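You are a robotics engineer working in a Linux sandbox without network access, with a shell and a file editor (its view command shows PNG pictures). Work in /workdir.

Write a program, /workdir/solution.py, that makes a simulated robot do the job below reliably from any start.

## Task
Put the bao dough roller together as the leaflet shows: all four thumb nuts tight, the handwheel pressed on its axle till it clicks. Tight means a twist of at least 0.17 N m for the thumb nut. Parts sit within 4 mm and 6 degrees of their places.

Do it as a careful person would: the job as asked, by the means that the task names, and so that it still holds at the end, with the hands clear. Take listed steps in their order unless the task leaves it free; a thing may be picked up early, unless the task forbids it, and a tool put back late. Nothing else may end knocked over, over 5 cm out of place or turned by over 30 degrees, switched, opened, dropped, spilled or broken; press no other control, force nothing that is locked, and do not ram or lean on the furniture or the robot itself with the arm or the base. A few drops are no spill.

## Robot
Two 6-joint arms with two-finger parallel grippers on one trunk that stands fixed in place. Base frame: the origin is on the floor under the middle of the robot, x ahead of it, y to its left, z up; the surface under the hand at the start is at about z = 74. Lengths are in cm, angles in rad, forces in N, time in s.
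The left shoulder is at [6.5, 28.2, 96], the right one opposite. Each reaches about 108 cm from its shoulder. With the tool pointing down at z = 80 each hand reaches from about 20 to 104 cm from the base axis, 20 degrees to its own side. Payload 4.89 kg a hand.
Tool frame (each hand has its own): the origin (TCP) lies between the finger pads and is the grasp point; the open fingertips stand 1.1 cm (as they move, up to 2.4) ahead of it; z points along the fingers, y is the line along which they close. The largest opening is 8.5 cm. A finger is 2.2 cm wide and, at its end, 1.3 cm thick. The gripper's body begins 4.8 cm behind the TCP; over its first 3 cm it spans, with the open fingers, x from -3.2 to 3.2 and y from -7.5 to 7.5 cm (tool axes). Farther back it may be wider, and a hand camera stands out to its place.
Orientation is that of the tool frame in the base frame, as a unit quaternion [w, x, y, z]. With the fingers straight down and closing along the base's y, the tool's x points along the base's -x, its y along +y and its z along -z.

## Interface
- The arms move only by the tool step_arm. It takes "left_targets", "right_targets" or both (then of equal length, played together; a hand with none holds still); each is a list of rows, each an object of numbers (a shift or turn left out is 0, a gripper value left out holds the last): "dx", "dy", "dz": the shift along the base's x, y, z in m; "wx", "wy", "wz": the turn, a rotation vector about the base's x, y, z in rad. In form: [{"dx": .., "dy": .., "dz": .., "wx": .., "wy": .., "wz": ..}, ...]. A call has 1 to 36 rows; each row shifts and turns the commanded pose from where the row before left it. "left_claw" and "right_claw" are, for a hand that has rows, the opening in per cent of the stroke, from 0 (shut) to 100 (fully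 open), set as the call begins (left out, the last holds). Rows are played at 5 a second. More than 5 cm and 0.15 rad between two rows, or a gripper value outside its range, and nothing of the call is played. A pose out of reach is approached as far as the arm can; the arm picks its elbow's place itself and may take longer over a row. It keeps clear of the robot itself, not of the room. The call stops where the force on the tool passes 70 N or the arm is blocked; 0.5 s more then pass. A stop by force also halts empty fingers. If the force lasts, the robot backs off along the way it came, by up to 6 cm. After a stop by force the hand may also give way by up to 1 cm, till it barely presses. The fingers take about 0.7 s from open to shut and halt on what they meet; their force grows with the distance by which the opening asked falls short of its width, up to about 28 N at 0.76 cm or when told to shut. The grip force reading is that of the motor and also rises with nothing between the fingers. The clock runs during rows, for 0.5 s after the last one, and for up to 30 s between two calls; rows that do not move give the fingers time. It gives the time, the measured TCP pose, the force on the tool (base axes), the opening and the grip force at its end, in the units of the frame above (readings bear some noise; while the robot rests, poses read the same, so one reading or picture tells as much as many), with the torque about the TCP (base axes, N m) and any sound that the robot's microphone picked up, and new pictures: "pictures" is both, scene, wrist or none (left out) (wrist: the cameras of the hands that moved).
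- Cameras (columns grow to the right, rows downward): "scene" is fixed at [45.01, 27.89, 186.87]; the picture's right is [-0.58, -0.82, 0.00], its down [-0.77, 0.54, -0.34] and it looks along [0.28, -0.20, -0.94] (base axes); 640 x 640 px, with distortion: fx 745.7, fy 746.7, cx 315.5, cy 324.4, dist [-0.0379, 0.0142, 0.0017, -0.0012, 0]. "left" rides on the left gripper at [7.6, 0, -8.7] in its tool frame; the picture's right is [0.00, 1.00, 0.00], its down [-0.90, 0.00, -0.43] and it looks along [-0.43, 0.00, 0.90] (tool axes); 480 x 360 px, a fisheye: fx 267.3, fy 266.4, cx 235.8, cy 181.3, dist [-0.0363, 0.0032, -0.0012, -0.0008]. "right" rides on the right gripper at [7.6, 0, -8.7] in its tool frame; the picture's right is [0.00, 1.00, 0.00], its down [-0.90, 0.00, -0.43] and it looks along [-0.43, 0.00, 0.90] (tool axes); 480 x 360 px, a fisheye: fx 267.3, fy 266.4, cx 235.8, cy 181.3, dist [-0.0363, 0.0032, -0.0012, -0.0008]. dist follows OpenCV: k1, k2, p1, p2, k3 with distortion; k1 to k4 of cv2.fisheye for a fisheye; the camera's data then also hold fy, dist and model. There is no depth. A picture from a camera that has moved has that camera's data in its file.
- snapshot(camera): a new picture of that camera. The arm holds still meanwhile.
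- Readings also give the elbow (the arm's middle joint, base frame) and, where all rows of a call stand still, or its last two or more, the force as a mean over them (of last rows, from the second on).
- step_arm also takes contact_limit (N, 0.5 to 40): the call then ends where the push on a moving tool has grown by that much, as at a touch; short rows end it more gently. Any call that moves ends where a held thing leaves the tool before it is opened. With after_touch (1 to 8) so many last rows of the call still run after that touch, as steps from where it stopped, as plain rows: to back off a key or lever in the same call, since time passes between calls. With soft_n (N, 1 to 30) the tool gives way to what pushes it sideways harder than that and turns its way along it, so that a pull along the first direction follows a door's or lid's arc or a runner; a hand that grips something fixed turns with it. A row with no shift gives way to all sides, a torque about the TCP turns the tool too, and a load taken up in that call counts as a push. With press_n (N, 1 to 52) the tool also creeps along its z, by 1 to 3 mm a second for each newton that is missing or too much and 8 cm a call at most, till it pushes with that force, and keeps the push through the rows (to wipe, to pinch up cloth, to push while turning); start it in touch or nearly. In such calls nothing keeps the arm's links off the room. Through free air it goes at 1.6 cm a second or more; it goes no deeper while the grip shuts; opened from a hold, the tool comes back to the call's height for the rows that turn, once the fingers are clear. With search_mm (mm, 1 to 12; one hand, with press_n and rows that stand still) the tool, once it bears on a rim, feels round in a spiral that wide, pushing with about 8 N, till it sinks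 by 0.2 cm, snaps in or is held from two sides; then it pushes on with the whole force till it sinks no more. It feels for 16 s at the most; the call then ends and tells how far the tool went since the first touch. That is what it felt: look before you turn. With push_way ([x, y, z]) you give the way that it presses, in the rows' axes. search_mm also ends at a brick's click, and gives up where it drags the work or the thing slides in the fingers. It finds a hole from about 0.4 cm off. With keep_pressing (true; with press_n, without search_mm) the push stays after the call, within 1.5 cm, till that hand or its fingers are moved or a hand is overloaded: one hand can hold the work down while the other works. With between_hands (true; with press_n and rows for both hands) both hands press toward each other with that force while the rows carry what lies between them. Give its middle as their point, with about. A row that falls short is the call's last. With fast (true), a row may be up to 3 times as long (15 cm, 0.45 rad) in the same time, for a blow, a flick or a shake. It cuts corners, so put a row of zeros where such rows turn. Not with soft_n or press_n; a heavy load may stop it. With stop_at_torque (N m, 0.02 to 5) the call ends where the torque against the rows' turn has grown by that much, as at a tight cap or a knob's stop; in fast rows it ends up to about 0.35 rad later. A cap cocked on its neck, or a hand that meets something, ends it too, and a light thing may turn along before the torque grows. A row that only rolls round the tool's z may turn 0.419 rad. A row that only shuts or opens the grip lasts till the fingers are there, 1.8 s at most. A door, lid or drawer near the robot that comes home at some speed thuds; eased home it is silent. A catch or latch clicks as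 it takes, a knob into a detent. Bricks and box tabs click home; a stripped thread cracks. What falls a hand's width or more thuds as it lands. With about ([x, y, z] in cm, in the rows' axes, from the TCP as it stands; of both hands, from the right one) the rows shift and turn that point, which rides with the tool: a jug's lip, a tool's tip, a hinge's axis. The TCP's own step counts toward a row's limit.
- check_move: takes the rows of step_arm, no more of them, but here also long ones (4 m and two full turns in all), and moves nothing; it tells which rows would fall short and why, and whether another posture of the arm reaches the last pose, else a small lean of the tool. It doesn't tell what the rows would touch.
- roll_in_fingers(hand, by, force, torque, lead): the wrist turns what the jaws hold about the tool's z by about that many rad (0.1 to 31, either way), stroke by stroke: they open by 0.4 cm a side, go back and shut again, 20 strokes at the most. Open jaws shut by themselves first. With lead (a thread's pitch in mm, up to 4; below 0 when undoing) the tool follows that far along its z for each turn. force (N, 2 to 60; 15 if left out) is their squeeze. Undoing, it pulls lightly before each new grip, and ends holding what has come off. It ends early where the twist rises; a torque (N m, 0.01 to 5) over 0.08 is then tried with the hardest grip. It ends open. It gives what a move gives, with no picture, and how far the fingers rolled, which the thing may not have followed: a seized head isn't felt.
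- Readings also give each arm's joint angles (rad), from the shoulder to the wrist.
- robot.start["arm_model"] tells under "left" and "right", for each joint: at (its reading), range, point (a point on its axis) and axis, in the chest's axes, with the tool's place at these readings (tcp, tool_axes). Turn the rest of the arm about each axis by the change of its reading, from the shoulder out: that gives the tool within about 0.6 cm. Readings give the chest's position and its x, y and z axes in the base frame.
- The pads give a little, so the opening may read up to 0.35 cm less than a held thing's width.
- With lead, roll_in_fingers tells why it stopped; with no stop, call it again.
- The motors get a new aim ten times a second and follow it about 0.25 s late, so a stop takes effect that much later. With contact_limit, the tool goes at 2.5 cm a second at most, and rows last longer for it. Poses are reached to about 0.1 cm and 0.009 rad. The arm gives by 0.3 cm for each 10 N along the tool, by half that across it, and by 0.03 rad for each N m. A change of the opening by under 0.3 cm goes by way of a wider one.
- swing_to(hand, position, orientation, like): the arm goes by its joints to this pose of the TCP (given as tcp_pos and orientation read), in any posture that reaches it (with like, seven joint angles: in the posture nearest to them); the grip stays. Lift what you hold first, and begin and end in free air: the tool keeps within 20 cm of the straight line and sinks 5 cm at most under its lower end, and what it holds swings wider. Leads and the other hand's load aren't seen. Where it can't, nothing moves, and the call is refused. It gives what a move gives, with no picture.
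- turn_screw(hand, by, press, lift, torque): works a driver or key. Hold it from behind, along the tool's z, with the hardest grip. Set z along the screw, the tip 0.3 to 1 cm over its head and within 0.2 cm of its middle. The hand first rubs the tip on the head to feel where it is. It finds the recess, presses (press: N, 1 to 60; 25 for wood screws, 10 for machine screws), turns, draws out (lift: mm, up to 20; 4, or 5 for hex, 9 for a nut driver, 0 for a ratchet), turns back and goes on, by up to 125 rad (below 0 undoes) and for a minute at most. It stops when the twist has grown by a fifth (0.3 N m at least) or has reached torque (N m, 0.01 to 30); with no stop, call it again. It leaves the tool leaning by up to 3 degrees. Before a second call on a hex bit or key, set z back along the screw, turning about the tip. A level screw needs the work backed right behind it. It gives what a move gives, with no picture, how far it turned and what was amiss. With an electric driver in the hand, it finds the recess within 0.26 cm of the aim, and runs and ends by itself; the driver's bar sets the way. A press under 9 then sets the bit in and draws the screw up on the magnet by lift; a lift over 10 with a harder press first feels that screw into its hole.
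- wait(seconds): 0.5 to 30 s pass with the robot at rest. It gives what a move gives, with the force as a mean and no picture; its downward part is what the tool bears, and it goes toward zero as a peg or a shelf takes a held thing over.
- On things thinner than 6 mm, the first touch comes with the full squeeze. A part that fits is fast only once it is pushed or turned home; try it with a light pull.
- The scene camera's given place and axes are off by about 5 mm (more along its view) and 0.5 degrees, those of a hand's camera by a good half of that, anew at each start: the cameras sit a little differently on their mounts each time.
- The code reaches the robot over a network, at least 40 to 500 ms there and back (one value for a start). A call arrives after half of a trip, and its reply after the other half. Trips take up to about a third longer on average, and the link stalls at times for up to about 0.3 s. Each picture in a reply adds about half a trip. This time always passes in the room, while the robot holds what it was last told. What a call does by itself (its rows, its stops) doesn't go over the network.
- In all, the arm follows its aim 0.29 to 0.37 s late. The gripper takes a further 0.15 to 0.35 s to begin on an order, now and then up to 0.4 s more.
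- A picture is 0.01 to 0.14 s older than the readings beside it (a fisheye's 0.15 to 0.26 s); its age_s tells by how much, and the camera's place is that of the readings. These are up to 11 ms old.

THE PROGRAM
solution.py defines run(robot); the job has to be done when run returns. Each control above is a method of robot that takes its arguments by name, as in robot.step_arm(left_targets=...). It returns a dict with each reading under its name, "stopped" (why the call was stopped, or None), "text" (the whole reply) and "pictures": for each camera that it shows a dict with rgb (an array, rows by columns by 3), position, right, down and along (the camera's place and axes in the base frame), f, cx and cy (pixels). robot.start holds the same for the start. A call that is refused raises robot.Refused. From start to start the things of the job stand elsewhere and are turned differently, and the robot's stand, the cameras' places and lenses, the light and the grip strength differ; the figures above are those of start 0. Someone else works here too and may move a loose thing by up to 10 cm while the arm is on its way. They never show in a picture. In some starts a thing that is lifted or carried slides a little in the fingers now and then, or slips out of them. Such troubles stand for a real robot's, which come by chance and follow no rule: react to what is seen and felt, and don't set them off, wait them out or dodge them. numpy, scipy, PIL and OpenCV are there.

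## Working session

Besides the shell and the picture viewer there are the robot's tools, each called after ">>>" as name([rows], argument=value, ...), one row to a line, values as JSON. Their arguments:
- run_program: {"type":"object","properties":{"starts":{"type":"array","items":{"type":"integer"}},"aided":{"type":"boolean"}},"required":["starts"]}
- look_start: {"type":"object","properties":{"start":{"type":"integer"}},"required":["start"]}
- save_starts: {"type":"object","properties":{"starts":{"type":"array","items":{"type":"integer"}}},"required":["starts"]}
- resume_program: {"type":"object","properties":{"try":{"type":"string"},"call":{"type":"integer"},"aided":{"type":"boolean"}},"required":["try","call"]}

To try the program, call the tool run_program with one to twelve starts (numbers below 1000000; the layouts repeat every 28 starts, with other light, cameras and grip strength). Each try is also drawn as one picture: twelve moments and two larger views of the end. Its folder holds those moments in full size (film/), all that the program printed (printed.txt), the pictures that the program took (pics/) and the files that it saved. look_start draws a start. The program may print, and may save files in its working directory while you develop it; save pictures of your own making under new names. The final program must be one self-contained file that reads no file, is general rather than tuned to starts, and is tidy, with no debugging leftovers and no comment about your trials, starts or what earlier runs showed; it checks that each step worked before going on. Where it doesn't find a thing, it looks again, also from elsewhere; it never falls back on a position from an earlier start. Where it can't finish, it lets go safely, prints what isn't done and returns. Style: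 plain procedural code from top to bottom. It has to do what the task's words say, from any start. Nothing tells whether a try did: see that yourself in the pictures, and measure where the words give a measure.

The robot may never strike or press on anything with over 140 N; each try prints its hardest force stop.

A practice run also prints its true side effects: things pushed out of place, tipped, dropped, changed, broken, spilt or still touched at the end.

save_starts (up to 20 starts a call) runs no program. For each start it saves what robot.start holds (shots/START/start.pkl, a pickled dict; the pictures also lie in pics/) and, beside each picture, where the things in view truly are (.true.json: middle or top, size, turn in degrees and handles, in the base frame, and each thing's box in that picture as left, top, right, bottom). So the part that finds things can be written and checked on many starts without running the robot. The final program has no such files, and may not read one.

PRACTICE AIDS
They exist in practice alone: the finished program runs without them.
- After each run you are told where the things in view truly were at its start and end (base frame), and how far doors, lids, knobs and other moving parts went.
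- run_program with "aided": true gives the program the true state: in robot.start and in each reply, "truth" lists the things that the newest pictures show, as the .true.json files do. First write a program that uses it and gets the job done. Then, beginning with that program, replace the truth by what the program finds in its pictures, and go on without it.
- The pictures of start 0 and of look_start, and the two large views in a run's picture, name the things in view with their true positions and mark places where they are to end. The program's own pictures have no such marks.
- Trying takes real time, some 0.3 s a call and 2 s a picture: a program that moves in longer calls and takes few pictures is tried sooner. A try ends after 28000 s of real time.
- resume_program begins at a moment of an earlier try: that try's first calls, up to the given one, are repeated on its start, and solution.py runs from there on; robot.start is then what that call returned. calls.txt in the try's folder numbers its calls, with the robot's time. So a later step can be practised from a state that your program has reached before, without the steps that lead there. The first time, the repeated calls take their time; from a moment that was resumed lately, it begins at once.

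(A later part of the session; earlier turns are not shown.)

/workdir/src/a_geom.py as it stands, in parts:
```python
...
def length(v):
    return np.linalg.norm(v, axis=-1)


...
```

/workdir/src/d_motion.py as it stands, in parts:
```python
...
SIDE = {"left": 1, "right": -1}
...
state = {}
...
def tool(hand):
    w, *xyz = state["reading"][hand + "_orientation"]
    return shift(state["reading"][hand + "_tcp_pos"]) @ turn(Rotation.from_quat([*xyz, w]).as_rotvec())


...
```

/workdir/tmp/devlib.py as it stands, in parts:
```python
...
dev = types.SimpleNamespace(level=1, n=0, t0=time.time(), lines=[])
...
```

```bash
cd /workdir; cat src/a_geom.py src/b_parts.py
```

```text
import cv2
import numpy as np
from scipy.spatial.transform import Rotation

X, Y, Z = np.eye(3)


# ---------------------------------------------------------------- poses (4 x 4, cm)

def shift(*p):
    T = np.eye(4)
    T[:3, 3] = np.ravel(p)
    return T


def turn(vector):
    T = np.eye(4)
    T[:3, :3] = Rotation.from_rotvec(vector).as_matrix()
    return T


def inv(T):
    return np.linalg.inv(T)


def carry(T, points):
    return np.asarray(points, float) @ T[:3, :3].T + T[:3, 3]


def rotvec(T):
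    return Rotation.from_matrix(T[:3, :3]).as_rotvec()


def nudge(step):
    """The pose of a small shift (step[:3]) and turn (step[3:])."""
    return shift(step[:3]) @ turn(step[3:])


def length(v):
    return np.linalg.norm(v, axis=-1)


def unit(v):
    return v / (length(v)[..., None] + 1e-12)


def wrap(angle):
    return (angle + np.pi) % (2 * np.pi) - np.pi


# ---------------------------------------------------------------- shapes

# An edge sample is a point, a direction and a kind: plain, a crease that may be faint, or rounded off.
CREASE, ROUNDED = np.eye(7)[6], 2 * np.eye(7)[6]


def box(centre, size):
    return np.array(centre, float), np.array(size, float) / 2, None


def rod(centre, axis, diameter, long):
    half = np.full(3, diameter / 2)
    half[axis] = long / 2
    return np.array(centre, float), half, axis


def line(a, b, spacing=0.25):
    a, b = np.array(a, float), np.array(b, float)
    n = max(1, int(length(b - a) / spacing + 0.37))
    points = a + np.outer((np.arange(n) + 0.5) / n, b - a)
    return np.hstack([points, np.tile(unit(b - a), (n, 1)), np.zeros((n, 1))])


def ring(centre, axis, diameter, n=24):
    angle = np.arange(n)[:, None] * 2 * np.pi / n
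    a, b = np.delete(np.eye(3), axis, 0)
    points = centre + diameter / 2 * (np.cos(angle) * a + np.sin(angle) * b)
    return np.hstack([points, np.cos(angle) * b - np.sin(angle) * a, np.zeros((n, 1))])


def rims(solid, spacing=0.25):
    """The sharp edges of a box or a rod."""
    centre, half, axis = solid
    edges = []
    if axis is None:
        for k in range(3):
            a, b, c = np.roll(np.diag(half), k, 0)
            edges += [line(centre + s * b + t * c - a, centre + s * b + t * c + a, spacing)
                      for s in (-1, 1) for t in (-1, 1)]
    else:
        along, diameter = half[axis] * np.eye(3)[axis], 2 * half[axis - 1]
        edges = [ring(centre + s * along, axis, diameter, int(10 * diameter + 6.37)) for s in (-1, 1)]
    return np.vstack(edges) + CREASE


def rectangle(centre, size):
    corners = [centre + np.array([s * size[0], t * size[1], 0]) / 2 for s, t in ((-1, -1), (1, -1), (1, 1), (-1, 1))]
    return np.vstack([line(corners[k - 1], corners[k]) for k in range(4)])


def outline(shape, eye):
    """All edge samples of a shape, with the flanks of its rods as seen from the eye."""
    edges = [shape["edges"]]
    for centre, half, axis in shape["solids"]:
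        if axis is not None:
            along, radius = np.eye(3)[axis], half[axis - 1]
            toward = (eye - centre) * (1 - along)
            if length(toward) > 1.5 * radius:
                sine = radius / length(toward)
                for side in (-1, 1):
                    flank = centre + radius * (sine * unit(toward)
                                               + side * np.sqrt(1 - sine ** 2) * np.cross(along, unit(toward)))
                    edges.append(line(flank - half * along, flank + half * along))
    return np.vstack(edges)


def hidden(solids, points, eye, grow=-0.03):
    """Which of the points the solids hide from the eye."""
    ray = eye - points + 1e-9
    out = np.zeros(len(points), bool)
    for centre, half, axis in solids:
        q, half = points - centre, half + grow
        t1, t2 = (-half - q) / ray, (half - q) / ray
        enter, leave = np.minimum(t1, t2).max(1), np.maximum(t1, t2).min(1)
        if axis is not None:
            flat_q, flat_ray = np.delete(q, axis, 1), np.delete(ray, axis, 1)
            a, b = (flat_ray ** 2).sum(1), (flat_q * flat_ray).sum(1)
            root = np.sqrt(np.maximum(b * b - a * ((flat_q ** 2).sum(1) - half[axis - 1] ** 2), 0))
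            enter, leave = np.maximum(enter, (-b - root) / a), np.minimum(leave, (-b + root) / a)
        out |= (leave > np.maximum(enter, 0)) & (enter < 1)
    return out


def distance(solids, points):
    """Each point's distance from the nearest of the solids; below 0 inside."""
    nearest = np.full(points.shape[:-1], np.inf)
    for centre, half, axis in solids:
        q = np.abs(points - centre) - half
        if axis is not None:
            radial = length(np.delete(points - centre, axis, -1)) - half[axis - 1]
            q = np.stack([q[..., axis], radial], -1)
        nearest = np.minimum(nearest, length(np.maximum(q, 0)) + np.minimum(q.max(-1), 0))
    return nearest


# ---------------------------------------------------------------- the gripper

def tip_length(gap):
    """How far the fingertips stand ahead of the TCP at this opening."""
    return np.interp(gap, [0, 1.2, 2.45, 3.83, 5.52, 6.83, 8.52], [2.38, 2.43, 2.40, 2.28, 2.02, 1.67, 1.08])


def gripper(gap):
    tip = tip_length(gap)
    solids = [box((0, 0, -7.1), (4.4, 8, 4.6))]
    for side in (-1, 1):
        solids += [box((0, side * (gap / 2 + 0.375), tip - 0.3), (2.2, 0.75, 0.6)),
                   box((0, side * (gap / 2 + 0.65), tip - 2.45), (2.2, 1.3, 3.7)),
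                   box((0, side * (gap / 2 + 1.5), tip - 5.0), (3, 3, 2)),
                   box((0, side * 6.7, -6.3), (2.8, 1.6, 5.8))]
    return solids


# The gripper's body, the camera with its bracket, and the wrist.
HAND = [box((0, 0, -6.4), (6.4, 8, 3.2)), box((8.05, 0, -9.95), (3.5, 3.6, 3.3)),
        box((0.5, 0, -10.3), (12, 3.6, 4)), box((0, 0, -17), (7.6, 7.6, 18))]


# ---------------------------------------------------------------- the things
# Each is drawn as it sits in the finished roller, with its origin under its middle:
# x runs from the feed shelf to the dough tray, y to the left, z up.

TABLE = 74.0
STUDS = [(u, v) for v in (7, -7) for u in (-2.4, 2.4)]
STUD_TOP = 11.6


def shape_of(colour, solids, marks=(), plain=None):
    """solids make up the body; the edges are those of the first plain of them and the marks."""
    return {"colour": colour, "solids": solids, "edges": np.vstack([*map(rims, solids[:plain]), *marks])}


def base_shape():
    plate = box((0.3, 0, 0.5), (22.6, 17.6, 0.5))
    posts = [box((-7.1, v, 2.65), (4.1, 1.05, 3.8)) for v in (-5, 5)]
    pins = [rod((-7.1, v, 5.25), 2, 0.55, 1.3) for v in (-5, 5)]
    studs = [rod((u, v, 6.1), 2, 0.77, 10.7) for u, v in STUDS]
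    rails = [((7.48, s * 5.93, 1.5), (3.8, 0.34)) for s in (-1, 1)]
    rails += [((7.48 + s * 3.69, 0, 1.5), (0.34, 7)) for s in (-1, 1)]
    tabs = [((8, s * 9.9, 0.37), (2.3, 2.05)) for s in (-1, 1)]
    low = [box((c[0], c[1], c[2] / 2), (*size, c[2])) for c, size in rails + tabs]
    marks = [rectangle(*r) for r in rails + tabs] + [ring((u, v, STUD_TOP), 2, 0.6, 12) for u, v in STUDS]
    return shape_of("red", [plate] + posts + pins + studs + low, marks, plain=3)


def block_shape(colour, height, grooves):
    """grooves: the heights of the faces that have a half-round bearing."""
    marks = [ring((u, 0, z), 2, 0.95) for u in (-2.4, 2.4) for z in (0, height)]
    for z in grooves:
        marks += [line((u, -0.8, z), (u, 0.8, z), 0.2) for u in (-0.5, 0.5)]
        for v in (-0.8, 0.8):
            arc = ring((0, v, z), 1, 1.0)
            marks.append(arc[(arc[:, 2] > 0.1) & (arc[:, 2] < height - 0.1)])
    shape = shape_of(colour, [box((0, 0, height / 2), (6.6, 1.6, height))], marks)
    edges = shape["edges"]
    cut = (np.abs(edges[:, 0]) < 0.5) & (edges[:, 6] > 0) & np.isin(edges[:, 2].round(2), grooves)
    return {**shape, "edges": edges[~cut]}


def tray_shape():
    """Its corners are round, so only the straight parts of its edges are drawn."""
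    solids, marks = [box((0, 0, 0.2), (5.6, 10, 0.2))], []
    for s in (-1, 1):
        solids += [box((s * 3.14, 0, 1.27), (0.28, 10.5, 1.8)), box((0, s * 5.34, 1.27), (6.1, 0.28, 1.8))]
        for inset, z, kind in ((0.02, 0.37, ROUNDED), (0.02, 2.17, ROUNDED), (0.3, 2.17, CREASE)):
            marks += [line((s * (3.3 - inset), -4.9, z), (s * (3.3 - inset), 4.9, z)) + kind,
                      line((-2.7, s * (5.5 - inset), z), (2.7, s * (5.5 - inset), z)) + kind]
    return shape_of("blue", solids, marks, plain=0)


def roller_solids(right_end, x=0.0, z=1.8):
    return [rod((x, 0, z), 1, 3.6, 11.8), rod((x, (8.2 - right_end) / 2, z), 1, 0.98, 8.2 + right_end)]


REST = box((0, 0, 0.25), (11.6, 13.8, 0.5))
SHAPES = {
    "base": base_shape(),
    "leaflet": shape_of("pale", [box((14.85, 0, -0.1), (29.7, 42, 0.2))]),
    "full rest": shape_of("wood", [REST] + roller_solids(8.2, -3.3, 2.3) + roller_solids(10.6, 3.3, 2.3)),
    "rest": shape_of("wood", [REST] + [box((0, v, 0.9), (11, 1.0, 0.9)) for v in (-4.8, 4.8)], plain=1),
    "dough tray": tray_shape(),
    "feed shelf": shape_of("grey", [box((0, 0, 0.2), (7.2, 12, 0.4))]
                           + [box((0, v, 1), (7.2, 0.3, 2)) for v in (-5.85, 5.85)],
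                           [ring((0, v, z), 2, 0.75) for v in (-5, 5) for z in (0, 0.4)]),
    "brass block": block_shape("gold", 2.6, [2.6]),
    "white block": block_shape("pale", 4.0, [0, 4.0]),
    "black block": block_shape("dark", 2.4, [0]),
    "wooden roller": shape_of("wood", roller_solids(8.2)),
    "steel roller": shape_of("grey", roller_solids(10.6)),
    "finger guard": shape_of("pale", [box((0, 0, 0.2), (6.6, 16, 0.4)), box((0, 0, 1.15), (1.3, 4.9, 1.5))],
                             [ring((u, v, z), 2, 0.96) for u, v in STUDS for z in (0, 0.4)]),
    "thumb nut": shape_of("gold", [rod((0, 0, 0.7), 2, 2.1, 1.3)], [ring((0, 0, z), 2, 0.8) for z in (0, 1.4)]),
    "handwheel": shape_of("red", [rod((0, 0, 0.85), 2, 5.6, 1.6), rod((1.75, 0, 2.9), 2, 1.36, 2.5)]),
}
```

```bash
cd /workdir; cat src/c_vision.py src/c2_find.py
```

```text
# ---------------------------------------------------------------- pictures

def make_view(picture, tool_pose, mount, gap):
    """A hand camera's picture with the camera's pose and with what the fingers leave clear of it."""
    view = {"image": cv2.GaussianBlur(picture["rgb"].astype(np.float32), (0, 0), 0.6),
            "focal": np.array([picture["f"], picture["fy"]]), "centre": np.array([picture["cx"], picture["cy"]]),
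            "dist": picture["dist"], "pose": tool_pose @ mount, "tool": tool_pose, "fingers": gripper(gap)}
    view["rgb"] = picture["rgb"]  #dev
    height, width = view["image"].shape[:2]
    clear = in_picture(view, np.stack(np.meshgrid(np.arange(width), np.arange(height)), -1)).astype(np.uint8)
    for centre, half, _ in view["fingers"]:
        rim = carry(tool_pose, rims((centre, half + 0.15, None), 1.0)[:, :3])
        cv2.fillConvexPoly(clear, cv2.convexHull(project(view, rim).astype(np.int32)), 0)
    view["clear"] = clear.astype(np.float32)
    pixels = view["image"][clear > 0][::7]
    view["table colour"] = np.median(pixels[np.ptp(pixels, axis=1) < 0.3 * pixels.max(1)], axis=0)
    return view


def project(view, points):
    """Pixels of base-frame points in a hand camera's fisheye picture."""
    p = (points - view["pose"][:3, 3]) @ view["pose"][:3, :3]
    radius = np.hypot(p[..., 0], p[..., 1]) + 1e-9
    angle = np.minimum(np.arctan2(radius, p[..., 2]), 1.4)
    bent = angle * np.polyval([*view["dist"][::-1], 1], angle ** 2) / radius
    return p[..., :2] * bent[..., None] * view["focal"] + view["centre"]


def sample(image, pixels):
    """The image at pixels of the shape (rows, columns, 2)."""
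    return cv2.remap(image, pixels.astype(np.float32), None, cv2.INTER_LINEAR, borderMode=cv2.BORDER_REPLICATE)


def in_picture(view, pixels):
    height, width = view["image"].shape[:2]
    inside = (pixels > 4).all(-1) & (pixels < [width - 5, height - 5]).all(-1)
    return inside & (length(pixels - view["centre"]) < view["focal"][0])


def in_sight(view, points, others):
    """Which points lie in the picture, behind neither the fingers nor the other things."""
    eye = view["pose"][:3, 3]
    seen = in_picture(view, project(view, points))
    for solids, pose, grow in [(view["fingers"], view["tool"], 0.08)] + [(t["solids"], t["pose"], 0) for t in others]:
        back = inv(pose)
        seen &= ~hidden(solids, carry(back, points), carry(back, eye), grow)
    return seen


def visible_edges(view, shape, pose, others):
    """The shape's edge samples that the view should show, without creases that are round or crowd a contour."""
    eye = carry(inv(pose), view["pose"][:3, 3])
    edges = outline(shape, eye)
    edges = edges[~hidden(shape["solids"], edges[:, :3], eye)]
    edges = edges[in_sight(view, carry(pose, edges[:, :3]), others)]
    points = edges[:, :3]
    crease = edges[:, 6] > 0
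    crease &= hidden(shape["solids"], points, points + 0.4 * unit(points - eye), -0.005)
    pixels = project(view, carry(pose, points))
    along = unit(project(view, carry(pose, points + 0.01 * edges[:, 3:6])) - pixels)
    crowded = ((length(pixels[crease, None] - pixels[~crease]) < 4.5)
               & (np.abs(along[crease] @ along[~crease].T) > 0.9)).any(1)
    return np.delete(edges, np.flatnonzero(crease)[crowded | (edges[crease, 6] > 1)], 0)


def edge_profiles(view, edges, pose, reach):
    """Look across each edge sample, up to reach pixels, for the picture's edges.

    Gives the samples' points, how their pixel moves across the edge with the point,
    and for each half pixel across the contrast of an edge that lies there, and its exact offset.
    """
    points = carry(pose, edges[:, :3])
    pixels = project(view, points)
    slope = np.stack([project(view, points + 0.01 * a) - pixels for a in (X, Y, Z)], -1) / 0.01
    along = unit(np.einsum("nij,nj->ni", slope, edges[:, 3:6] @ pose[:3, :3].T))
    across = along[:, ::-1] * [1, -1]
    steps = np.arange(-reach - 0.5, reach + 0.6, 0.5)
    probe = pixels[:, None] + steps[:, None] * across[:, None]
    change = [sum(sample(view["image"], probe + s * along[:, None] + d * across[:, None]) for s in (-1, 0, 1))
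              for d in (-0.6, 0.6)]
    contrast = length(change[1] - change[0]) / (change[0].mean((1, 2))[:, None] + 90)
    before, top, after = contrast[:, :-2], contrast[:, 1:-1], contrast[:, 2:]
    offsets = steps[1:-1] + 0.25 * np.clip((after - before) / (2 * top - before - after + 1e-9), -1, 1)
    return points, np.einsum("ni,nij->nj", across, slope), top * ((top >= before) & (top > after)), offsets


def strength_of(contrast):
    return np.clip((contrast - 0.02) / 0.06, 0, 1)


def match_edges(view, edges, pose, reach):
    """As edge_profiles, but with only the likeliest edge of each sample: its offset and its strength from 0 to 1."""
    points, slope, contrast, offsets = edge_profiles(view, edges, pose, reach)
    best = np.arange(len(points)), (contrast * np.exp(-(offsets / reach) ** 2)).argmax(1)
    return points, slope, offsets[best], strength_of(contrast[best])


def leverage(pose, points, slope):
    """How the matched edges move in the picture as the pose shifts along and turns about its own axes."""
    slope = slope @ pose[:3, :3]
    return np.hstack([slope, np.cross(carry(inv(pose), points), slope)])


def solve(J, offset, strength, reach, stiffness, moved):
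    """The step that best explains the offsets, wrong matches aside, and the share of edges that it explains."""
    step = np.zeros(J.shape[1])
    for _ in range(4):
        weighted = J.T * strength / (1 + ((offset - J @ step) / (0.25 * reach)) ** 2) ** 2 / reach
        step = np.linalg.solve(weighted @ J + np.diag(stiffness), weighted @ offset - stiffness * moved)
    return step, float(np.mean(strength * np.exp(-(offset - J @ step) ** 2)))


def scan(J, contrast, leeway):
    """Of many steps within the leeway, the one that puts most edge samples on edges."""
    merit = strength_of(contrast) + np.minimum(contrast, 0.3)
    middle, rows = merit.shape[1] // 2, np.arange(len(J))
    merit = np.max([np.roll(merit, k, 1) * np.exp(-(k / 3) ** 2) for k in range(-4, 5)], 0)
    merit[:, [0, -1]] = 0
    draws = np.random.default_rng(0).normal(size=(3, 1500, 6))
    best = np.zeros((1, 6))
    for draw, spread in zip(draws, (1, 0.25, 0.1)):
        tried = np.vstack([best, best[np.arange(len(draw)) % len(best)] + spread * draw])
        cells = np.clip(2 * (tried * leeway) @ J.T + middle + 0.5, 0, 2 * middle).astype(int)
        best = tried[np.argsort(0.01 * length(tried * (leeway > 1e-4)) ** 2 - merit[rows, cells].mean(1))[:30]]
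    return best[0] * leeway


def fit(shape, pose, views, leeway, others=(), axes=None):
    """Move the pose till the shape's edges lie on those of the pictures.

    leeway: how far it may move along and about each of the axes (a frame; level and at its origin if left out).
    Gives the pose and the share of its edges that were found.
    """
    start = shift(pose[:3, 3]) if axes is None else axes
    frame, own, leeway = start, inv(start) @ pose, np.array(leeway) + 1e-5
    for k, reach in enumerate((30, 4, 3, 2, 2, 2)):
        pose = frame @ own
        if k < 2:
            edges = [visible_edges(view, shape, pose, others) for view in views]
        if sum(len(e) for e in edges) < 12:
            return pose, 0.0
        if k == 0:
            every = sum(len(e) for e in edges) // 500 + 1
            found = [edge_profiles(view, e[::every], pose, reach) for view, e in zip(views, edges) if len(e)]
            points, slope, contrast, _ = map(np.concatenate, zip(*found))
            step = scan(leverage(frame, points, slope), contrast, leeway)
        else:
            found = [match_edges(view, e, pose, reach) for view, e in zip(views, edges) if len(e)]
            points, slope, offset, strength = map(np.concatenate, zip(*found))
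            moved = inv(start) @ frame
            step, support = solve(leverage(frame, points, slope), offset, strength, reach, leeway ** -2,
                                  np.r_[moved[:3, 3], rotvec(moved)])
        frame = frame @ nudge(step)
    return frame @ own, support


def calibrate(views, base):
    """Fit the base's pose and the camera's true place on its mount to views from all sides."""
    shape, correction = SHAPES["base"], np.eye(4)
    stiffness = 1 / np.array([3, 3, 1e-3, 1e-5, 1e-5, 0.2] + [0.4] * 3 + [0.006] * 3) ** 2
    for reach in (14, 14, 10, 10, 7, 7, 5, 4, 3, 3, 2, 2, 2):
        found = []
        for view in views:
            view = {**view, "pose": view["pose"] @ correction}
            edges = visible_edges(view, shape, base, ())
            if len(edges):
                points, slope, offset, strength = match_edges(view, edges, base, reach)
                J = [leverage(pose, points, sign * slope) for pose, sign in ((base, 1), (view["pose"], -1))]
                found.append((np.hstack(J), offset, strength))
        J, offset, strength = map(np.concatenate, zip(*found))
        moved = np.r_[np.zeros(6), correction[:3, 3], rotvec(correction)]
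        step, support = solve(J, offset, strength, reach, stiffness, moved)
        base, correction = base @ nudge(step[:6]), correction @ nudge(step[6:])
    return base, correction, support


# ---------------------------------------------------------------- finding things on the table

CELL = 0.25
COLOURS = ("red", "blue", "gold", "wood", "dark", "pale", "grey")


def colour_maps(image, table_colour):
    """How much each pixel is of each of the COLOURS, from 0 to 1; the table counts as grey."""
    red, green, blue = np.moveaxis(np.log((image + 6) / (table_colour + 6)), -1, 0)
    warm, yellow, light = red - green, green - blue, (red + green + blue) / 3
    plain = 1 - (np.hypot(warm, yellow) - 0.15) / 0.15
    maps = [(warm - 0.35) / 0.25,
            (blue - red - 0.3) / 0.25,
            np.minimum((yellow - 0.3) / 0.25, (0.7 - warm) / 0.2),
            np.minimum((yellow - 0.15) / 0.15, (0.6 - warm) / 0.2),
            np.minimum((-light - 0.35) / 0.35, plain + 1),
            np.minimum((light + 0.15) / 0.3, plain),
            np.minimum((light + 0.9) / 0.3, plain)]
    return np.clip(np.stack(maps, -1), 0, 1).astype(np.float32)


def plan_view(views, low, high, height):
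    """The plane at this height from above, averaged over the views: edges by 8 directions, then COLOURS."""
    xs, ys = (np.arange(low[k], high[k], CELL) for k in (0, 1))
    points = np.stack(np.broadcast_arrays(xs[:, None], ys, TABLE + height), -1)
    total = np.zeros((len(xs), len(ys), 8 + len(COLOURS)), np.float32)
    weights = np.full((len(xs), len(ys), 1), 0.02, np.float32)
    angles = np.arange(8, dtype=np.float32) * np.pi / 4
    for view in views:
        pixels = project(view, points).astype(np.float32)
        steep = np.clip(unit(view["pose"][:3, 3] - points)[..., 2:], 0, 1).astype(np.float32)
        weight = sample(view["clear"], pixels)[..., None] * steep ** 4
        image = sample(view["image"], pixels)
        gx, gy = (cv2.Sobel(image, -1, *d) / (4 * image.mean(-1, keepdims=True) + 120) for d in ((0, 1), (1, 0)))
        a, b = (gx * gx - gy * gy).sum(-1, keepdims=True), (2 * gx * gy).sum(-1, keepdims=True)
        size = np.hypot(a, b) + 1e-9
        aligned = np.maximum((a * np.cos(angles) + b * np.sin(angles)) / size, 0) ** 2
        edges = cv2.dilate(aligned * np.clip((np.sqrt(size) - 0.03) / 0.12, 0, 1), np.ones((3, 3)))
        total += weight * np.dstack([edges, colour_maps(image, view["table colour"])])
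        weights += weight
    return total / weights


def stencil(shape, lie):
    """Level edges and some points of the upper surface of a shape that lies on the table in this way."""
    back = inv(lie)
    eye = carry(back, 1000 * Z)
    edges = outline(shape, eye)
    edges = edges[~hidden(shape["solids"], edges[:, :3] + 0.5 * back[:3, 2], eye, 0.03)]
    points, along = carry(lie, edges[:, :3]), edges[:, 3:6] @ lie[:3, :3].T
    keep = np.flatnonzero((np.abs(along[:, 2]) < 0.5) & (points[:, 2] < 7))
    keep = keep[::len(keep) // 120 + 1]
    span = length(points[keep, :2]).max()
    grid = np.linspace(-span, span, 48)
    column = np.stack(np.meshgrid(grid, grid, np.arange(6.6, 0, -0.15), indexing="ij"), -1)
    inside = distance(shape["solids"], carry(back, column)) < 0.05
    covered = inside.any(-1) & ~inside[..., 0]
    covered = cv2.erode(covered.astype(np.uint8), np.ones((3, 3))) > 0
    surface = column[covered][np.arange(covered.sum()), inside[covered].argmax(-1)]
    surface = surface[np.random.default_rng(0).permutation(len(surface))[:24]]
    return points[keep], np.arctan2(along[keep, 0], -along[keep, 1]), surface, span


def gap_to(things, points):
    """Each point's distance from the nearest of the things."""
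    return np.min([np.full(len(points), 99.0)] + [distance(t["solids"], carry(inv(t["pose"]), points)) for t in things], 0)


def candidates(shape, lie, yaws, area, taken, count):
    """The likeliest poses of the shape in the area, apart from the things that have taken their places."""
    points, normals, surface, span = stencil(shape, lie)
    low, high, margin = area["low"], area["high"], 13
    points = np.vstack([surface, points])
    levels, level = np.unique((points[:, 2] / 0.7).round() * 0.7, return_inverse=True)
    for height in levels:
        if height not in area:
            area[height] = plan_view(area["views"], low - margin, high + margin, height)
    maps = np.stack([area[height] for height in levels])
    spots = np.stack(np.meshgrid(*(np.arange(low[k], high[k], 2 * CELL) for k in (0, 1)), TABLE + 0.4), -1).reshape(-1, 3)
    spots = spots[gap_to(taken, spots) > 0.6]
    strides = np.array(maps.strides) // maps.itemsize
    starts, n = ((spots[:, :2] - low + margin) / CELL).round().astype(int) @ strides[1:3], len(surface)
    best, best_yaw = np.zeros(len(spots)), np.zeros(len(spots))
    for yaw in np.linspace(-yaws, yaws, int(yaws * (3.2 * min(span, 12) + 2.5)) + 1):
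        cells = (carry(turn(yaw * Z), points)[:, :2] / CELL).round().astype(int)
        channel = np.r_[[8 + COLOURS.index(shape["colour"])] * n, ((normals + yaw) * 8 / np.pi).round().astype(int) % 8]
        index = level * strides[0] + cells @ strides[1:3] + channel
        colour = maps.take(starts[:, None] + index[:n], mode="clip").mean(1)
        likely = np.flatnonzero(colour > 0.3)
        score = colour[likely] * maps.take(starts[likely, None] + index[n:], mode="clip").mean(1)
        better = score > best[likely]
        best[likely[better]], best_yaw[likely[better]] = score[better], yaw
    found = []
    while len(found) < count and best.max() > 0.1:
        k = best.argmax()
        found.append((best[k], shift(*spots[k, :2], TABLE) @ turn(best_yaw[k] * Z) @ lie))
        best[length(spots - spots[k]) < 1.2] = 0
    return found


def find(name, area, taken, lie=np.eye(4), yaws=np.pi):
    """The thing of this name that fits the area's pictures best, or None."""
    shape, best = SHAPES[name], None
    for score, pose in candidates(shape, lie, yaws, area, taken, 4):
        pose, support = fit(shape, pose, area["views"], (0.4, 0.4, 0, 0, 0, 0.08), taken)
        dev.log("    candidate", name, pose[:2, 3], round(score, 2), round(support, 2), level=2)  #dev
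        if support > 0.42 and (best is None or support * score > best["merit"]):
            best = {**shape, "name": name, "pose": pose, "merit": support * score, "fitted": False}
    return best
```

```bash
cd /workdir; cat src/d_motion.py src/e_plan.py
```

```text
# ---------------------------------------------------------------- moving

SIDE = {"left": 1, "right": -1}
DOWN = turn(np.pi * Y)
state = {}


class Trouble(Exception):
    """A step did not work."""


def order(control, **arguments):
    state["reading"] = getattr(state["robot"], control)(**arguments)
    dev.n += 1  #dev
    return state["reading"]


def tool(hand):
    w, *xyz = state["reading"][hand + "_orientation"]
    return shift(state["reading"][hand + "_tcp_pos"]) @ turn(Rotation.from_quat([*xyz, w]).as_rotvec())


def finger_gap(hand):
    return state["reading"][hand + "_finger_gap"]


def hand_pose(position, yaw=0.0, lean=(0, 0, 0)):
    """Fingers down, turned about the vertical by yaw and then by the level rotation vector lean."""
    return shift(position) @ turn(lean) @ turn(yaw * Z) @ DOWN


def yaw_and_lean(pose):
    lean = unit(np.cross(-Z, pose[:3, 2])) * np.arccos(np.clip(-pose[2, 2], -1, 1))
    upright = turn(-lean) @ pose
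    return np.arctan2(-upright[0, 1], upright[1, 1]), lean


def spare_reach(hand, pose):
    """How far the arm is from fully stretched at this pose; below 0 where it cannot take the pose."""
    wrist = pose[:3, 3] - 24.2 * pose[:3, 2] - [6, 42 * SIDE[hand], 96]
    out = length(wrist[:2])
    if out < 28:
        return -1.0
    heading = np.arctan2(wrist[1], wrist[0]) + SIDE[hand] * np.arcsin(13.4 / out)
    across = np.array([-np.sin(heading), np.cos(heading), 0])
    yaw = yaw_and_lean(pose)[0]
    if abs(yaw - heading) > 2.75 or abs(yaw) > 3.0 or abs(across @ pose[:3, 2]) > 0.93:
        return -1.0
    return 81.7 - length(wrist + 13.4 * SIDE[hand] * across - 10 * unit(np.cross(pose[:3, 2], across)))


def way(a, b, step):
    """Poses from a to b, a row apart, that turn the wrist the way its range allows."""
    start, end = (np.hstack([pose[:3, 3], *yaw_and_lean(pose)]) for pose in (a, b))
    change = end - start
    n = int(max(length(change[:3]) / step, (abs(change[3]) + length(change[4:])) / 0.14)) + 1
    return [hand_pose(q[:3], q[3], q[4:]) for q in np.linspace(start, end, n + 1)[1:]]


def move(hand, *poses, step=4.0, gap=None, rest=0, gain=0.5, **options):
    """Lead the hand through the poses, then keep it still for rest rows. Gives why it stopped early, or None.

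    The share gain of what the arm misses its aim by is made up for in the next move.
    """
    path = [state["aim"][hand]]
    for pose in poses:
        path += way(path[-1], pose, step)
    path += path[-1:] * rest
    if gap is not None:
        options[hand + "_claw"] = float(np.clip(100 * gap / 8.5, 0, 100))
    pictures = options.pop("pictures", "none")
    while len(path) > 1:
        rows = [dict(zip(("dx", "dy", "dz", "wx", "wy", "wz"),
                         np.r_[(b[:3, 3] - a[:3, 3]) / 100, rotvec(b @ inv(a))].round(6).tolist()))
                for a, b in zip(path[:36], path[1:])]
        path = path[len(rows):]
        reading = order("step_arm", **{hand + "_targets": rows}, **options,
                        pictures=pictures if len(path) == 1 else "none")
        miss = inv(path[0]) @ tool(hand)
        if reading["stopped"] or length(miss[:3, 3]) > 1.0:
            dev.log("    STOP", miss[:3, 3], reading[hand + "_force"], reading[hand + "_moment"], finger_gap(hand), " | ".join(l for l in reading["text"].splitlines() if not l.startswith(("chest", "left", "right", "truth", "t:")))[:200])  #dev
            state["aim"][hand] = tool(hand)
            return reading["stopped"] or "out of reach"
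        state["aim"][hand] = path[0] @ nudge(gain * np.r_[miss[:3, 3], rotvec(miss)])
    return None


# ---------------------------------------------------------------- choosing how to hold and carry

QUARTER = np.pi / 2
HIGH = TABLE + STUD_TOP + 7.0

# Where the fingers may close on each part: the point between them, the closing line's turn from the part's y,
# the width, the height that the fingertips keep, and how much worse this hold is than the best.
HOLDS = {
    "dough tray": [((0, 0, 1.7), QUARTER, 6.6, 1.0, 0)] + [((0, v, 1.5), 0, 0.3, 0.8, 2) for v in (-5.4, 5.4)],
    "feed shelf": [((u, v, 1.3), 0, 0.3, 0.52, 0) for u in (-1.7, 1.7) for v in (-5.85, 5.85)]
    + [((0, v, 1.0), QUARTER, 7.2, 0.15, 2) for v in (-5.5, 5.5)],
    "brass block": [((0, 0, 2.0), 0, 1.6, 1.3, 0), ((0, 0, 1.8), QUARTER, 6.6, 0.6, 2)],
    "white block": [((0, 0, 3.0), 0, 1.6, 2.3, 0), ((0, 0, 2.8), QUARTER, 6.6, 1.6, 2)],
    "black block": [((0, 0, 1.9), 0, 1.6, 1.3, 0), ((0, 0, 1.6), QUARTER, 6.6, 0.5, 2)],
    "wooden roller": [((0, 0, 1.8), QUARTER, 3.6, 0.8, 0)],
    "steel roller": [((0, -0.1, 1.8), QUARTER, 3.6, 0.8, 0)],
    "finger guard": [((0, 0, 1.3), QUARTER, 1.4, 0.6, 0), ((0, 0, 1.3), 0, 5.0, 0.6, 1)],
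    "thumb nut": [((0, 0, 0.8), yaw, 2.2, 0.2, 0) for yaw in np.arange(6) * np.pi / 6],
    "handwheel": [((0, 0, 1.1), yaw, 5.6, 0.15, 0) for yaw in np.arange(6) * np.pi / 6],
}


def lifted(pose, by):
    return shift(0, 0, by) @ pose


def aloft(pose):
    return lifted(pose, max(0, HIGH - pose[2, 3]))


def others(thing):
    return [t for t in state["things"] if t is not thing]


def within_reach(hand, pose):
    return min(spare_reach(hand, pose), spare_reach(hand, aloft(pose))) > 1.2


def room(pose, gap, things):
    """The least distance from the hand at this pose to the things and, the fingers apart, to the table."""
    solids = gripper(gap) + HAND
    own = np.vstack([rims(solid, 0.5)[:, :3] for solid in solids])
    points = carry(pose, own)
    near = [t for t in things if gap_to([t], pose[None, :3, 3])[0] < 16]
    return min(points[own[:, 2] < -3, 2].min() - TABLE, gap_to(near, points).min(),
               *(distance(solids, carry(inv(pose) @ t["pose"], t["edges"][:, :3])).min() for t in near))


def grips(name):
    """All ways to hold a part: the tool's pose in the part's frame, the width and a cost."""
    found = []
    for point, yaw, width, floor, cost in HOLDS[name]:
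        for tilt in np.radians([0, -8, 8, -15, 15, -22, 22, -30, 30, -38, 38]):
            depth = (point[2] - floor - 1.1 * abs(np.sin(tilt))) / np.cos(tilt)
            for flip in (0, np.pi):
                pose = hand_pose(point, yaw + flip) @ turn(tilt * Y) @ shift(0, 0, depth - tip_length(width))
                found.append({"pose": pose, "width": width, "tilt": abs(tilt), "cost": cost + 4 * abs(tilt)})
    return found


def awkward(hand, pose):
    """A cost for a wrist turned far round, for reaching across and for a stretched arm."""
    return (0.1 * yaw_and_lean(pose)[0] ** 2 - 0.01 * SIDE[hand] * pose[1, 3]
            + 0.1 * max(0, 4 - spare_reach(hand, aloft(pose))))


def opening(pose, width, things):
    """The widest of some openings that leaves the fingers room to come down at this pose, or None."""
    for spare, need in ((1.8, 0.5), (1.2, 0.4), (0.7, 0.2)):
        gap = min(width + spare, 8.5)
        if room(pose, gap, things) > need:
            return gap
    return None


def ways_to_take(thing, pose):
    """(cost, hand, grip) for all grips that a hand can reach with the thing at this pose, the best first."""
    ways = [(grip["cost"] + awkward(hand, pose @ grip["pose"]), hand, grip)
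            for grip in grips(thing["name"]) for hand in SIDE if within_reach(hand, pose @ grip["pose"])]
    return sorted(ways, key=lambda way: way[0])


def release_height(thing, seat, grip, most):
    """How far over its seat the thing must be let go so that the hand keeps clear, or None if over most."""
    for height in np.arange(0, most + 0.01, 0.2):
        if room(lifted(seat @ grip["pose"], height), min(grip["width"] + 0.5, 8.5), others(thing)) > 0.12:
            return height
    return None


def plan_direct(thing, step):
    """A hand and a grip that take the thing from where it is to its seat, or None."""
    ways = [(cost + awkward(hand, seat @ grip["pose"]), hand, grip, seat)
            for cost, hand, grip in ways_to_take(thing, thing["pose"]) if step["suits"](grip)
            for seat in step["seats"] if within_reach(hand, seat @ grip["pose"])]
    for cost, hand, grip, seat in sorted(ways, key=lambda way: way[0])[:40]:
        gap = opening(thing["pose"] @ grip["pose"], grip["width"], others(thing))
        height = None if gap is None else release_height(thing, seat, grip, step["drop"])
        if height is not None:
            return {"hand": hand, "grip": grip, "gap": gap, "seat": seat, "drop": height, "entry": step["entry"]}
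    return None


def plan_halfway(thing, step):
    """A hand and a grip that take the thing to a free spot from which it can go straight to its seat, or None."""
    base, rest = state["base"]["left"], others(thing)
    body = thing["edges"][::3, :3]
    spots = [base @ shift(u, v, 0) @ turn(yaw * Z) for u in range(-14, 13, 2) for v in range(-34, 35, 2)
             for yaw in np.arange(8) * np.pi / 4]
    spots.sort(key=lambda spot: length(spot[:2, 3] - base[:2, 3]) + 0.3 * length(spot[:2, 3] - thing["pose"][:2, 3]))
    centres = np.array([spot[:3, 3] for spot in spots]) + 0.5 * Z
    spots = [spot for spot, free in zip(spots, gap_to(rest, centres)) if free > 4]
    takes = []
    for cost, hand, grip in ways_to_take(thing, thing["pose"]):
        gap = opening(thing["pose"] @ grip["pose"], grip["width"], rest)
        if gap is not None:
            takes.append((hand, grip, gap))
        if len(takes) == 4:
            break
    for spot in spots:
        if gap_to(rest, carry(spot, body)).min() > 2.5:
            for hand, grip, gap in takes:
                if (within_reach(hand, spot @ grip["pose"]) and room(spot @ grip["pose"], gap, rest) > 1
                        and plan_direct_from(thing, spot, step)):
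                    return {"hand": hand, "grip": grip, "gap": gap, "seat": spot, "drop": 0, "entry": 1.5, "slack": 1.5}
    return None


def plan_direct_from(thing, pose, step):
    was, thing["pose"] = thing["pose"], pose
    plan = plan_direct(thing, step)
    thing["pose"] = was
    return plan


def steps(base):
    """The leaflet's steps: the part, its seats, the height over them at which it first meets something,
    how far it may be left to slide home, and which grips suit."""
    def step(name, place, entry, yaws=(0, np.pi), drop=0.0, suits=lambda grip: grip["cost"] - 4 * grip["tilt"] < 1.5):
        return {"name": name, "seats": [base @ place @ turn(yaw * Z) for yaw in yaws], "entry": entry,
                "drop": drop, "suits": suits}

    def upright(grip):
        return grip["cost"] == 0

    def blocks(name, z, drop):
        return [step(name, shift(0, v, z), STUD_TOP - z, drop=drop, suits=upright) for v in (7, -7)]

    return [step("dough tray", shift(7.48, 0, 0.8), 0.7),
            step("feed shelf", shift(-7.1, 0, 4.6), 1.3),
            *blocks("brass block", 0.8, 3.2),
            step("wooden roller", shift(0, 0, 1.6), 1.8),
            *blocks("white block", 3.4, 0.6),
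            step("steel roller", shift(0, 0, 5.6), 1.8, yaws=[0]),
            *blocks("black block", 7.4, 1.2),
            step("finger guard", shift(0, 0, 9.8), STUD_TOP - 9.8),
            *[step("thumb nut", shift(u, v, 10.2), STUD_TOP - 10.2, yaws=np.arange(12) * np.pi / 6, suits=upright)
              for u, v in STUDS],
            step("handwheel", shift(0, -9.5, 7.4) @ turn(QUARTER * X) @ turn(-QUARTER * Z), 0, yaws=[0],
                 suits=lambda grip: grip["tilt"] > 0.5 and abs(grip["pose"][1, 1]) > 0.99 and grip["pose"][0, 2] > 0)]
```

```bash
cd /workdir; cat src/f_look.py src/g_act.py; cat tmp/devlib.py tmp/build.py
```

```text
# ---------------------------------------------------------------- looking round

PARTS = ["finger guard", "feed shelf", "dough tray", "handwheel"] + ["brass block", "white block", "black block"] * 2 \
    + ["thumb nut"] * 4
AREA = {"low": np.array([52.0, -56.0]), "high": np.array([114.0, 56.0])}


def go(hand, *poses, **options):
    stopped = move(hand, *poses, **options)
    if stopped:
        raise Trouble(f"the {hand} hand was stopped: {stopped}")


def travel(hand, pose, **options):
    """Up, across above everything, and down to the pose."""
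    go(hand, aloft(state["aim"][hand]), aloft(pose), pose, **options)


def view_of(hand, reading):
    w, *xyz = reading[hand + "_orientation"]
    pose = shift(reading[hand + "_tcp_pos"]) @ turn(Rotation.from_quat([*xyz, w]).as_rotvec())
    view = make_view(reading["pictures"][hand], pose, state["mount"][hand], reading[hand + "_finger_gap"])
    dev.views.append((dev.n, hand, view))  #dev
    return view


def look(hand, *poses, **options):
    go(hand, *poses, rest=2, pictures="wrist", **options)
    return view_of(hand, state["reading"])


def use(hand):
    """Park the other hand."""
    other = "left" if hand == "right" else "right"
    parked = hand_pose((54, 44 * SIDE[other], 102))
    if length(tool(other)[:3, 3] - parked[:3, 3]) > 1:
        travel(other, parked)


def sweep(hand):
    """Readings with pictures of this hand's half of the table."""
    use(hand)
    readings = []
    for x, y, lean in ((68, 38, 0), (88, 37, 0.2), (86, 12, 0.2), (68, 12, 0)):
        travel(hand, hand_pose((x, y * SIDE[hand], 97), 0, -lean * Y), gap=8.5, rest=2, pictures="wrist")
        readings.append(state["reading"])
    return readings


def survey():
    """Find the base, calibrate each hand's camera on it, and find the leaflet and the parts."""
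    views, base = [], None
    for hand, side in SIDE.items():
        readings = sweep(hand)
        if base is None:
            base = find("base", {**AREA, "views": [view_of(hand, r) for r in readings]}, [], yaws=0.6)
        for dx, dy, yaw, tilt in ((0, 0, QUARTER * side, 0.1), (-2, 0, 0, 0), (0, 3 * side, -QUARTER * side, -0.2)):
            look(hand, hand_pose(base["pose"][:3, 3] + [dx, dy, 16], yaw) @ turn(tilt * Y))
            readings.append(state["reading"])
        state["base"][hand], correction, support = calibrate([view_of(hand, r) for r in readings], base["pose"])
        dev.log("calibrated", hand, state["base"][hand][:2, 3], rotvec(state["base"][hand]), correction[:3, 3], support)  #dev
        state["mount"][hand] = state["mount"][hand] @ correction
        base["pose"] = state["base"][hand]
        views += [view_of(hand, r) for r in readings[:4]]
    area, things = {**AREA, "views": views}, state["things"]
    things.append(base)
    things.append(find("leaflet", area, things, turn(-np.pi / 3 * Y), 0.3))
    rest = find("full rest", area, things)
    things.append({**SHAPES["rest"], "name": "rest", "pose": rest["pose"]})
    for name, x in (("wooden roller", -3.3), ("steel roller", 3.3)):
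        things.append({**SHAPES[name], "name": name, "pose": rest["pose"] @ shift(x, 0, 0.5), "fitted": False})
    for name in PARTS:
        things.append(find(name, area, things, yaws=np.pi if name == "handwheel" else QUARTER))
    for t in things: dev.log("found", t["name"], t["pose"][:3, 3], dev.err(t), round(t.get("merit", 0), 2))  #dev


# ---------------------------------------------------------------- handling

ON_TABLE = (0.3, 0.3, 0, 0, 0, 0.04)
IN_HAND = (0.15, 0.02, 0.3, 0.02, 0.04, 0.003)


def approach(hand, pose, way=Z):
    """Come to the pose in short stages, so that the arm's steady error is averaged out."""
    for k in range(1, 6):
        go(hand, shift(0.3 * (5 - k) * way) @ pose, gain=1 / k)
    dev.log("    approached", (tool(hand) - pose)[:3, 3], rotvec(inv(pose) @ tool(hand)))  #dev


def sight(thing, views, leeway=ON_TABLE):
    """Correct the thing's pose from new views. Gives how far it was off."""
    pose, support = fit(thing, thing["pose"], views, leeway, others(thing))
    off = length(pose[:3, 3] - thing["pose"][:3, 3])
    dev.log("    sight", thing["name"], pose[:3, 3], "off", round(off, 3), "support", round(support, 2), dev.err({**thing, "pose": pose}))  #dev
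    dev.overlay(views[-1], thing, pose, f"s{support:.2f} o{off:.2f}")  #dev
    if support < 0.4:
        raise Trouble(f"the {thing['name']} is not where it was")
    thing["pose"] = pose
    return off


def pick(thing, plan):
    """Take the thing. Gives its pose in the tool's frame."""
    hand, grip = plan["hand"], plan["grip"]
    use(hand)
    travel(hand, aloft(thing["pose"] @ grip["pose"]), gap=plan["gap"])
    sight(thing, [look(hand, lifted(thing["pose"] @ grip["pose"], 6))])
    go(hand, lifted(thing["pose"] @ grip["pose"], 3.5))
    sight(thing, [look(hand, thing["pose"] @ grip["pose"], step=0.5, contact_limit=6)])
    go(hand, thing["pose"] @ grip["pose"])
    go(hand, gap=0, rest=1, gain=0)
    view = look(hand, gain=0)
    dev.log("    gap", finger_gap(hand), state["reading"][hand + "_gripper_force"], state["reading"][hand + "_force"])  #dev
    if not max(grip["width"] - 0.6, 0.03) < finger_gap(hand) < grip["width"] + 0.3:
        dev.log("    BAD GAP")  #dev
    sight(thing, [view])
    return inv(tool(hand)) @ thing["pose"]


def in_hand(hand, thing, held, view):
    """The held thing's pose in the tool's frame as the view shows it."""
    pose, support = fit(thing, view["tool"] @ held, [view], IN_HAND, (), view["tool"])
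    now = inv(view["tool"]) @ pose
    dev.log("    in hand", (now - held)[:3, 3], rotvec(now @ inv(held)), "support", round(support, 2), "gap", finger_gap(hand), dev.err({**thing, "pose": pose}), "prior", dev.err({**thing, "pose": view["tool"] @ held}))  #dev
    dev.overlay(view, thing, pose, f"h{support:.2f}")  #dev
    return now


def lower(hand, seat, held, height, step, limit):
    """Lower the held thing to this height over its seat, or till it bears on something. Gives the height reached."""
    move(hand, lifted(seat, height) @ inv(held), step=step, gain=0.2, contact_limit=limit)
    dev.log("    down", (tool(hand) @ held - seat)[:3, 3], state["reading"][hand + "_force"])  #dev
    return (tool(hand) @ held - seat)[2, 3]


def put(thing, plan, held):
    hand, seat, entry, drop = plan["hand"], plan["seat"], plan["entry"], plan["drop"]
    go(hand, lifted(tool(hand), 2), step=1)
    travel(hand, aloft(seat @ inv(held)))
    held = in_hand(hand, thing, held, look(hand, lifted(seat, entry + 2) @ inv(held), step=2))
    inside = max(entry - 0.7, drop)
    for k in range(8):
        aim = shift(0.05 * np.sqrt(k) * np.array([np.cos(2.4 * k), np.sin(2.4 * k), 0])) @ seat
        approach(hand, lifted(aim, entry + 0.3) @ inv(held))
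        height = lower(hand, aim, held, inside, 0.15, 10)
        if height < inside + 0.3 + plan.get("slack", 0):
            break
    else:
        raise Trouble(f"the {thing['name']} does not go in")
    for _ in range(3):
        if height > drop + 0.7:
            height = lower(hand, aim, held, drop + 0.4, 0.4, 18)
    height = lower(hand, aim, held, drop - 0.05, 0.15, 10)
    if height > drop + 0.3 + plan.get("slack", 0):
        raise Trouble(f"the {thing['name']} does not go down")
    go(hand, gap=min(plan["grip"]["width"] + 0.5, 8.5), rest=1, gain=0)
    go(hand, lifted(state["aim"][hand], 2), step=1)
    thing["pose"] = seat
    sight(thing, [look(hand, lifted(tool(hand), 4))], (0.2, 0.2, 0.1, 0.01, 0.01, 0.02))
    thing["pose"] = seat


def do_step(step):
    loose = [t for t in state["things"] if t["name"] == step["name"] and not t["fitted"]]
    thing = min(loose, key=lambda t: length(t["pose"][:3, 3] - step["seats"][0][:3, 3]))
    dev.log("STEP", step["name"], thing["pose"][:3, 3])  #dev
    dev.save(step)  #dev
    plan = plan_direct(thing, step)
    if plan is None:
        plan = plan_halfway(thing, step)
        dev.plan("halfway", plan)  #dev
        put(thing, plan, pick(thing, plan))
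        plan = plan_direct(thing, step)
    dev.plan("direct", plan)  #dev
    plan["seat"] = state["base"][plan["hand"]] @ inv(state["base"]["left"]) @ plan["seat"]
    put(thing, plan, pick(thing, plan))
    thing["fitted"] = True


def run(robot):
    state.update(robot=robot, reading=robot.start, aim={}, mount={}, base={}, things=[])
    for hand in SIDE:
        state["aim"][hand] = tool(hand)
        state["mount"][hand] = nudge(np.array([7.63, 0, -8.68, -0.3487, -0.3487, 1.5415]))
    first = dev.resume()  #dev
    if first is None:  #dev
        survey()
    for step in steps(state["base"]["left"])[first or 0:dev.last]:
        do_step(step)
import pickle, time, types, sys
np.set_printoptions(precision=3, suppress=True, linewidth=200)
dev = types.SimpleNamespace(level=1, n=0, t0=time.time(), lines=[])
def _log(*a, level=1):
    t = state.get("reading", {}).get("t", 0) if "state" in globals() else 0
    with open("log.txt", "a") as f:
        print(f"[{t:7.1f} c{dev.n}]", *a, file=f)
dev.log = _log
def _draw(view, bodies, s=3, others=(), crop=True, size=None, gamma=0.8):
    im = cv2.resize((255 * (view['rgb'] / 255.) ** gamma).astype(np.uint8), None, fx=s, fy=s, interpolation=cv2.INTER_CUBIC)
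    allp = []
    for shape, pose in bodies:
        e = visible_edges(view, shape, pose, others)
        if not len(e): continue
        px = (project(view, carry(pose, e[:, :3])) + 0.5) * s - 0.5; allp.append(px)
        for p in px: cv2.circle(im, (int(p[0] * 8), int(p[1] * 8)), 8, (0, 255, 0), -1, cv2.LINE_AA, 3)
    if crop and allp:
        a = np.vstack(allp); c = (a.min(0) + a.max(0)) / 2; r = (a.max(0) - a.min(0)).max() / 2 + 20 * s
        im = cv2.getRectSubPix(im, (int(2 * r), int(2 * r)), (float(c[0]), float(c[1])))
    if size: im = cv2.resize(im, (size, size) if crop else (size, size * 3 // 4), interpolation=cv2.INTER_AREA)
    return im
dev.draw = _draw
def _sheet(ims, path, cols=4):
    h = max(i.shape[0] for i in ims); w = max(i.shape[1] for i in ims)
    M = np.zeros((h * ((len(ims) + cols - 1) // cols), w * cols, 3), np.uint8)
    for k, i in enumerate(ims): M[(k // cols) * h:(k // cols) * h + i.shape[0], (k % cols) * w:(k % cols) * w + i.shape[1]] = i
    cv2.imwrite(path, M[:, :, ::-1])
dev.sheet = _sheet
dev.views = []
dev.tiles = []
dev.last = None
def _truth_pose(q):
    n = q['name']; yaw = np.radians(q['yaw']); c = np.array(q['centre'])
    return c
def _err(t):
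    T = state["reading"].get("truth") or []
    T = [q for q in T if q["name"] == t["name"]]
    if not T: return ""
    h = {"dough tray": 1.1, "feed shelf": 1.0, "brass block": 1.3, "white block": 2, "black block": 1.2, "wooden roller": 1.8,
         "steel roller": 1.8, "finger guard": 1.0, "thumb nut": 0.7, "handwheel": 2.1}[t["name"]]
    c = carry(t["pose"], [0, -1.2 * (t["name"] == "steel roller"), h])
    q = min(T, key=lambda q: length(c - q["centre"]))
    return f"err {(c - q['centre']).round(2)} tilt {q['tilt']}"
dev.err = _err
def _overlay(view, shape, pose, text):
    light = {k: v for k, v in view.items() if k not in ("image", "clear")}
    pickle.dump((light, shape["name"], pose, text, [(t["name"], t["pose"]) for t in others(shape)]), open(f"v{dev.n:04d}_{len(dev.tiles):03d}.pkl", "wb"))
    im = _draw(view, [(shape, pose)], s=3, size=320)
    cv2.putText(im, f"c{dev.n} {text}", (3, 14), 0, 0.5, (255, 0, 255), 1, cv2.LINE_AA)
    cv2.imwrite(f"o{dev.n:04d}_{len(dev.tiles):03d}.jpg", im[:, :, ::-1]); dev.tiles.append(0)
dev.overlay = _overlay
def _plan(kind, p):
    if p is None: return dev.log("  plan", kind, None)
    dev.log("  plan", kind, p["hand"], "tilt", round(np.degrees(p["grip"]["tilt"])), "width", p["grip"]["width"], "gap", round(p["gap"], 1), "drop", round(p["drop"], 1), "seat", p["seat"][:3, 3])
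dev.plan = _plan
dev.k = 0
def _save(step):
    keep = {k: v for k, v in state.items() if k not in ("robot", "reading", "things")}
    keep["things"] = [{k: v for k, v in t.items() if k not in ("solids", "edges")} for t in state["things"]]
    pickle.dump((dev.k, dev.n, keep), open(f"state{dev.k:02d}_c{dev.n}.pkl", "wb")); dev.k += 1
dev.save = _save
def _resume():
    if not RESUME: return None
    dev.k, dev.n, keep = pickle.load(open(RESUME, "rb"))
    keep["things"] = [{**SHAPES[t["name"]], **t} for t in keep["things"]]
    state.update(keep)
    return dev.k
dev.resume = _resume
import sys,glob,re
# usage: build.py [final] [last=N] [resume=path] [extra=file]
opt=dict(a.split('=') if '=' in a else (a,1) for a in sys.argv[1:])
files=['a_geom','b_parts','c_vision','c2_find','d_motion','e_plan','f_look','g_act']
src=[open(f'/workdir/src/{f}.py').read() for f in files]
if 'final' in opt:
    text=''.join(l for l in ''.join(src).splitlines(True) if not l.rstrip().endswith('#dev'))
else:
    text=src[0]+'\n'+open('/workdir/tmp/devlib.py').read()+f"\nRESUME={opt.get('resume')!r}\ndev.last={opt.get('last')}\n"+''.join(src[1:])
    if 'extra' in opt: text+='\n'+open(opt['extra']).read()
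open('/workdir/solution.py','w').write(text)
compile(text,'solution.py','exec')
print(len(text.splitlines()),'lines')
```

```bash
cd /workdir; python3 - <<'E'
import re
s=open('tmp/devlib.py').read()
s=s.replace("""    state.update(keep)
    return dev.k""","""    state.update(keep)
    for hand in SIDE:
        if length(state["aim"][hand][:3, 3] - tool(hand)[:3, 3]) > 0.5:
            dev.log("RESUME MISMATCH", hand, state["aim"][hand][:3, 3], tool(hand)[:3, 3])
            state["aim"][hand] = tool(hand)
    return dev.k""")
open('tmp/devlib.py','w').write(s)
E
python3 tmp/build.py last=11
```

```text
1047 lines
```

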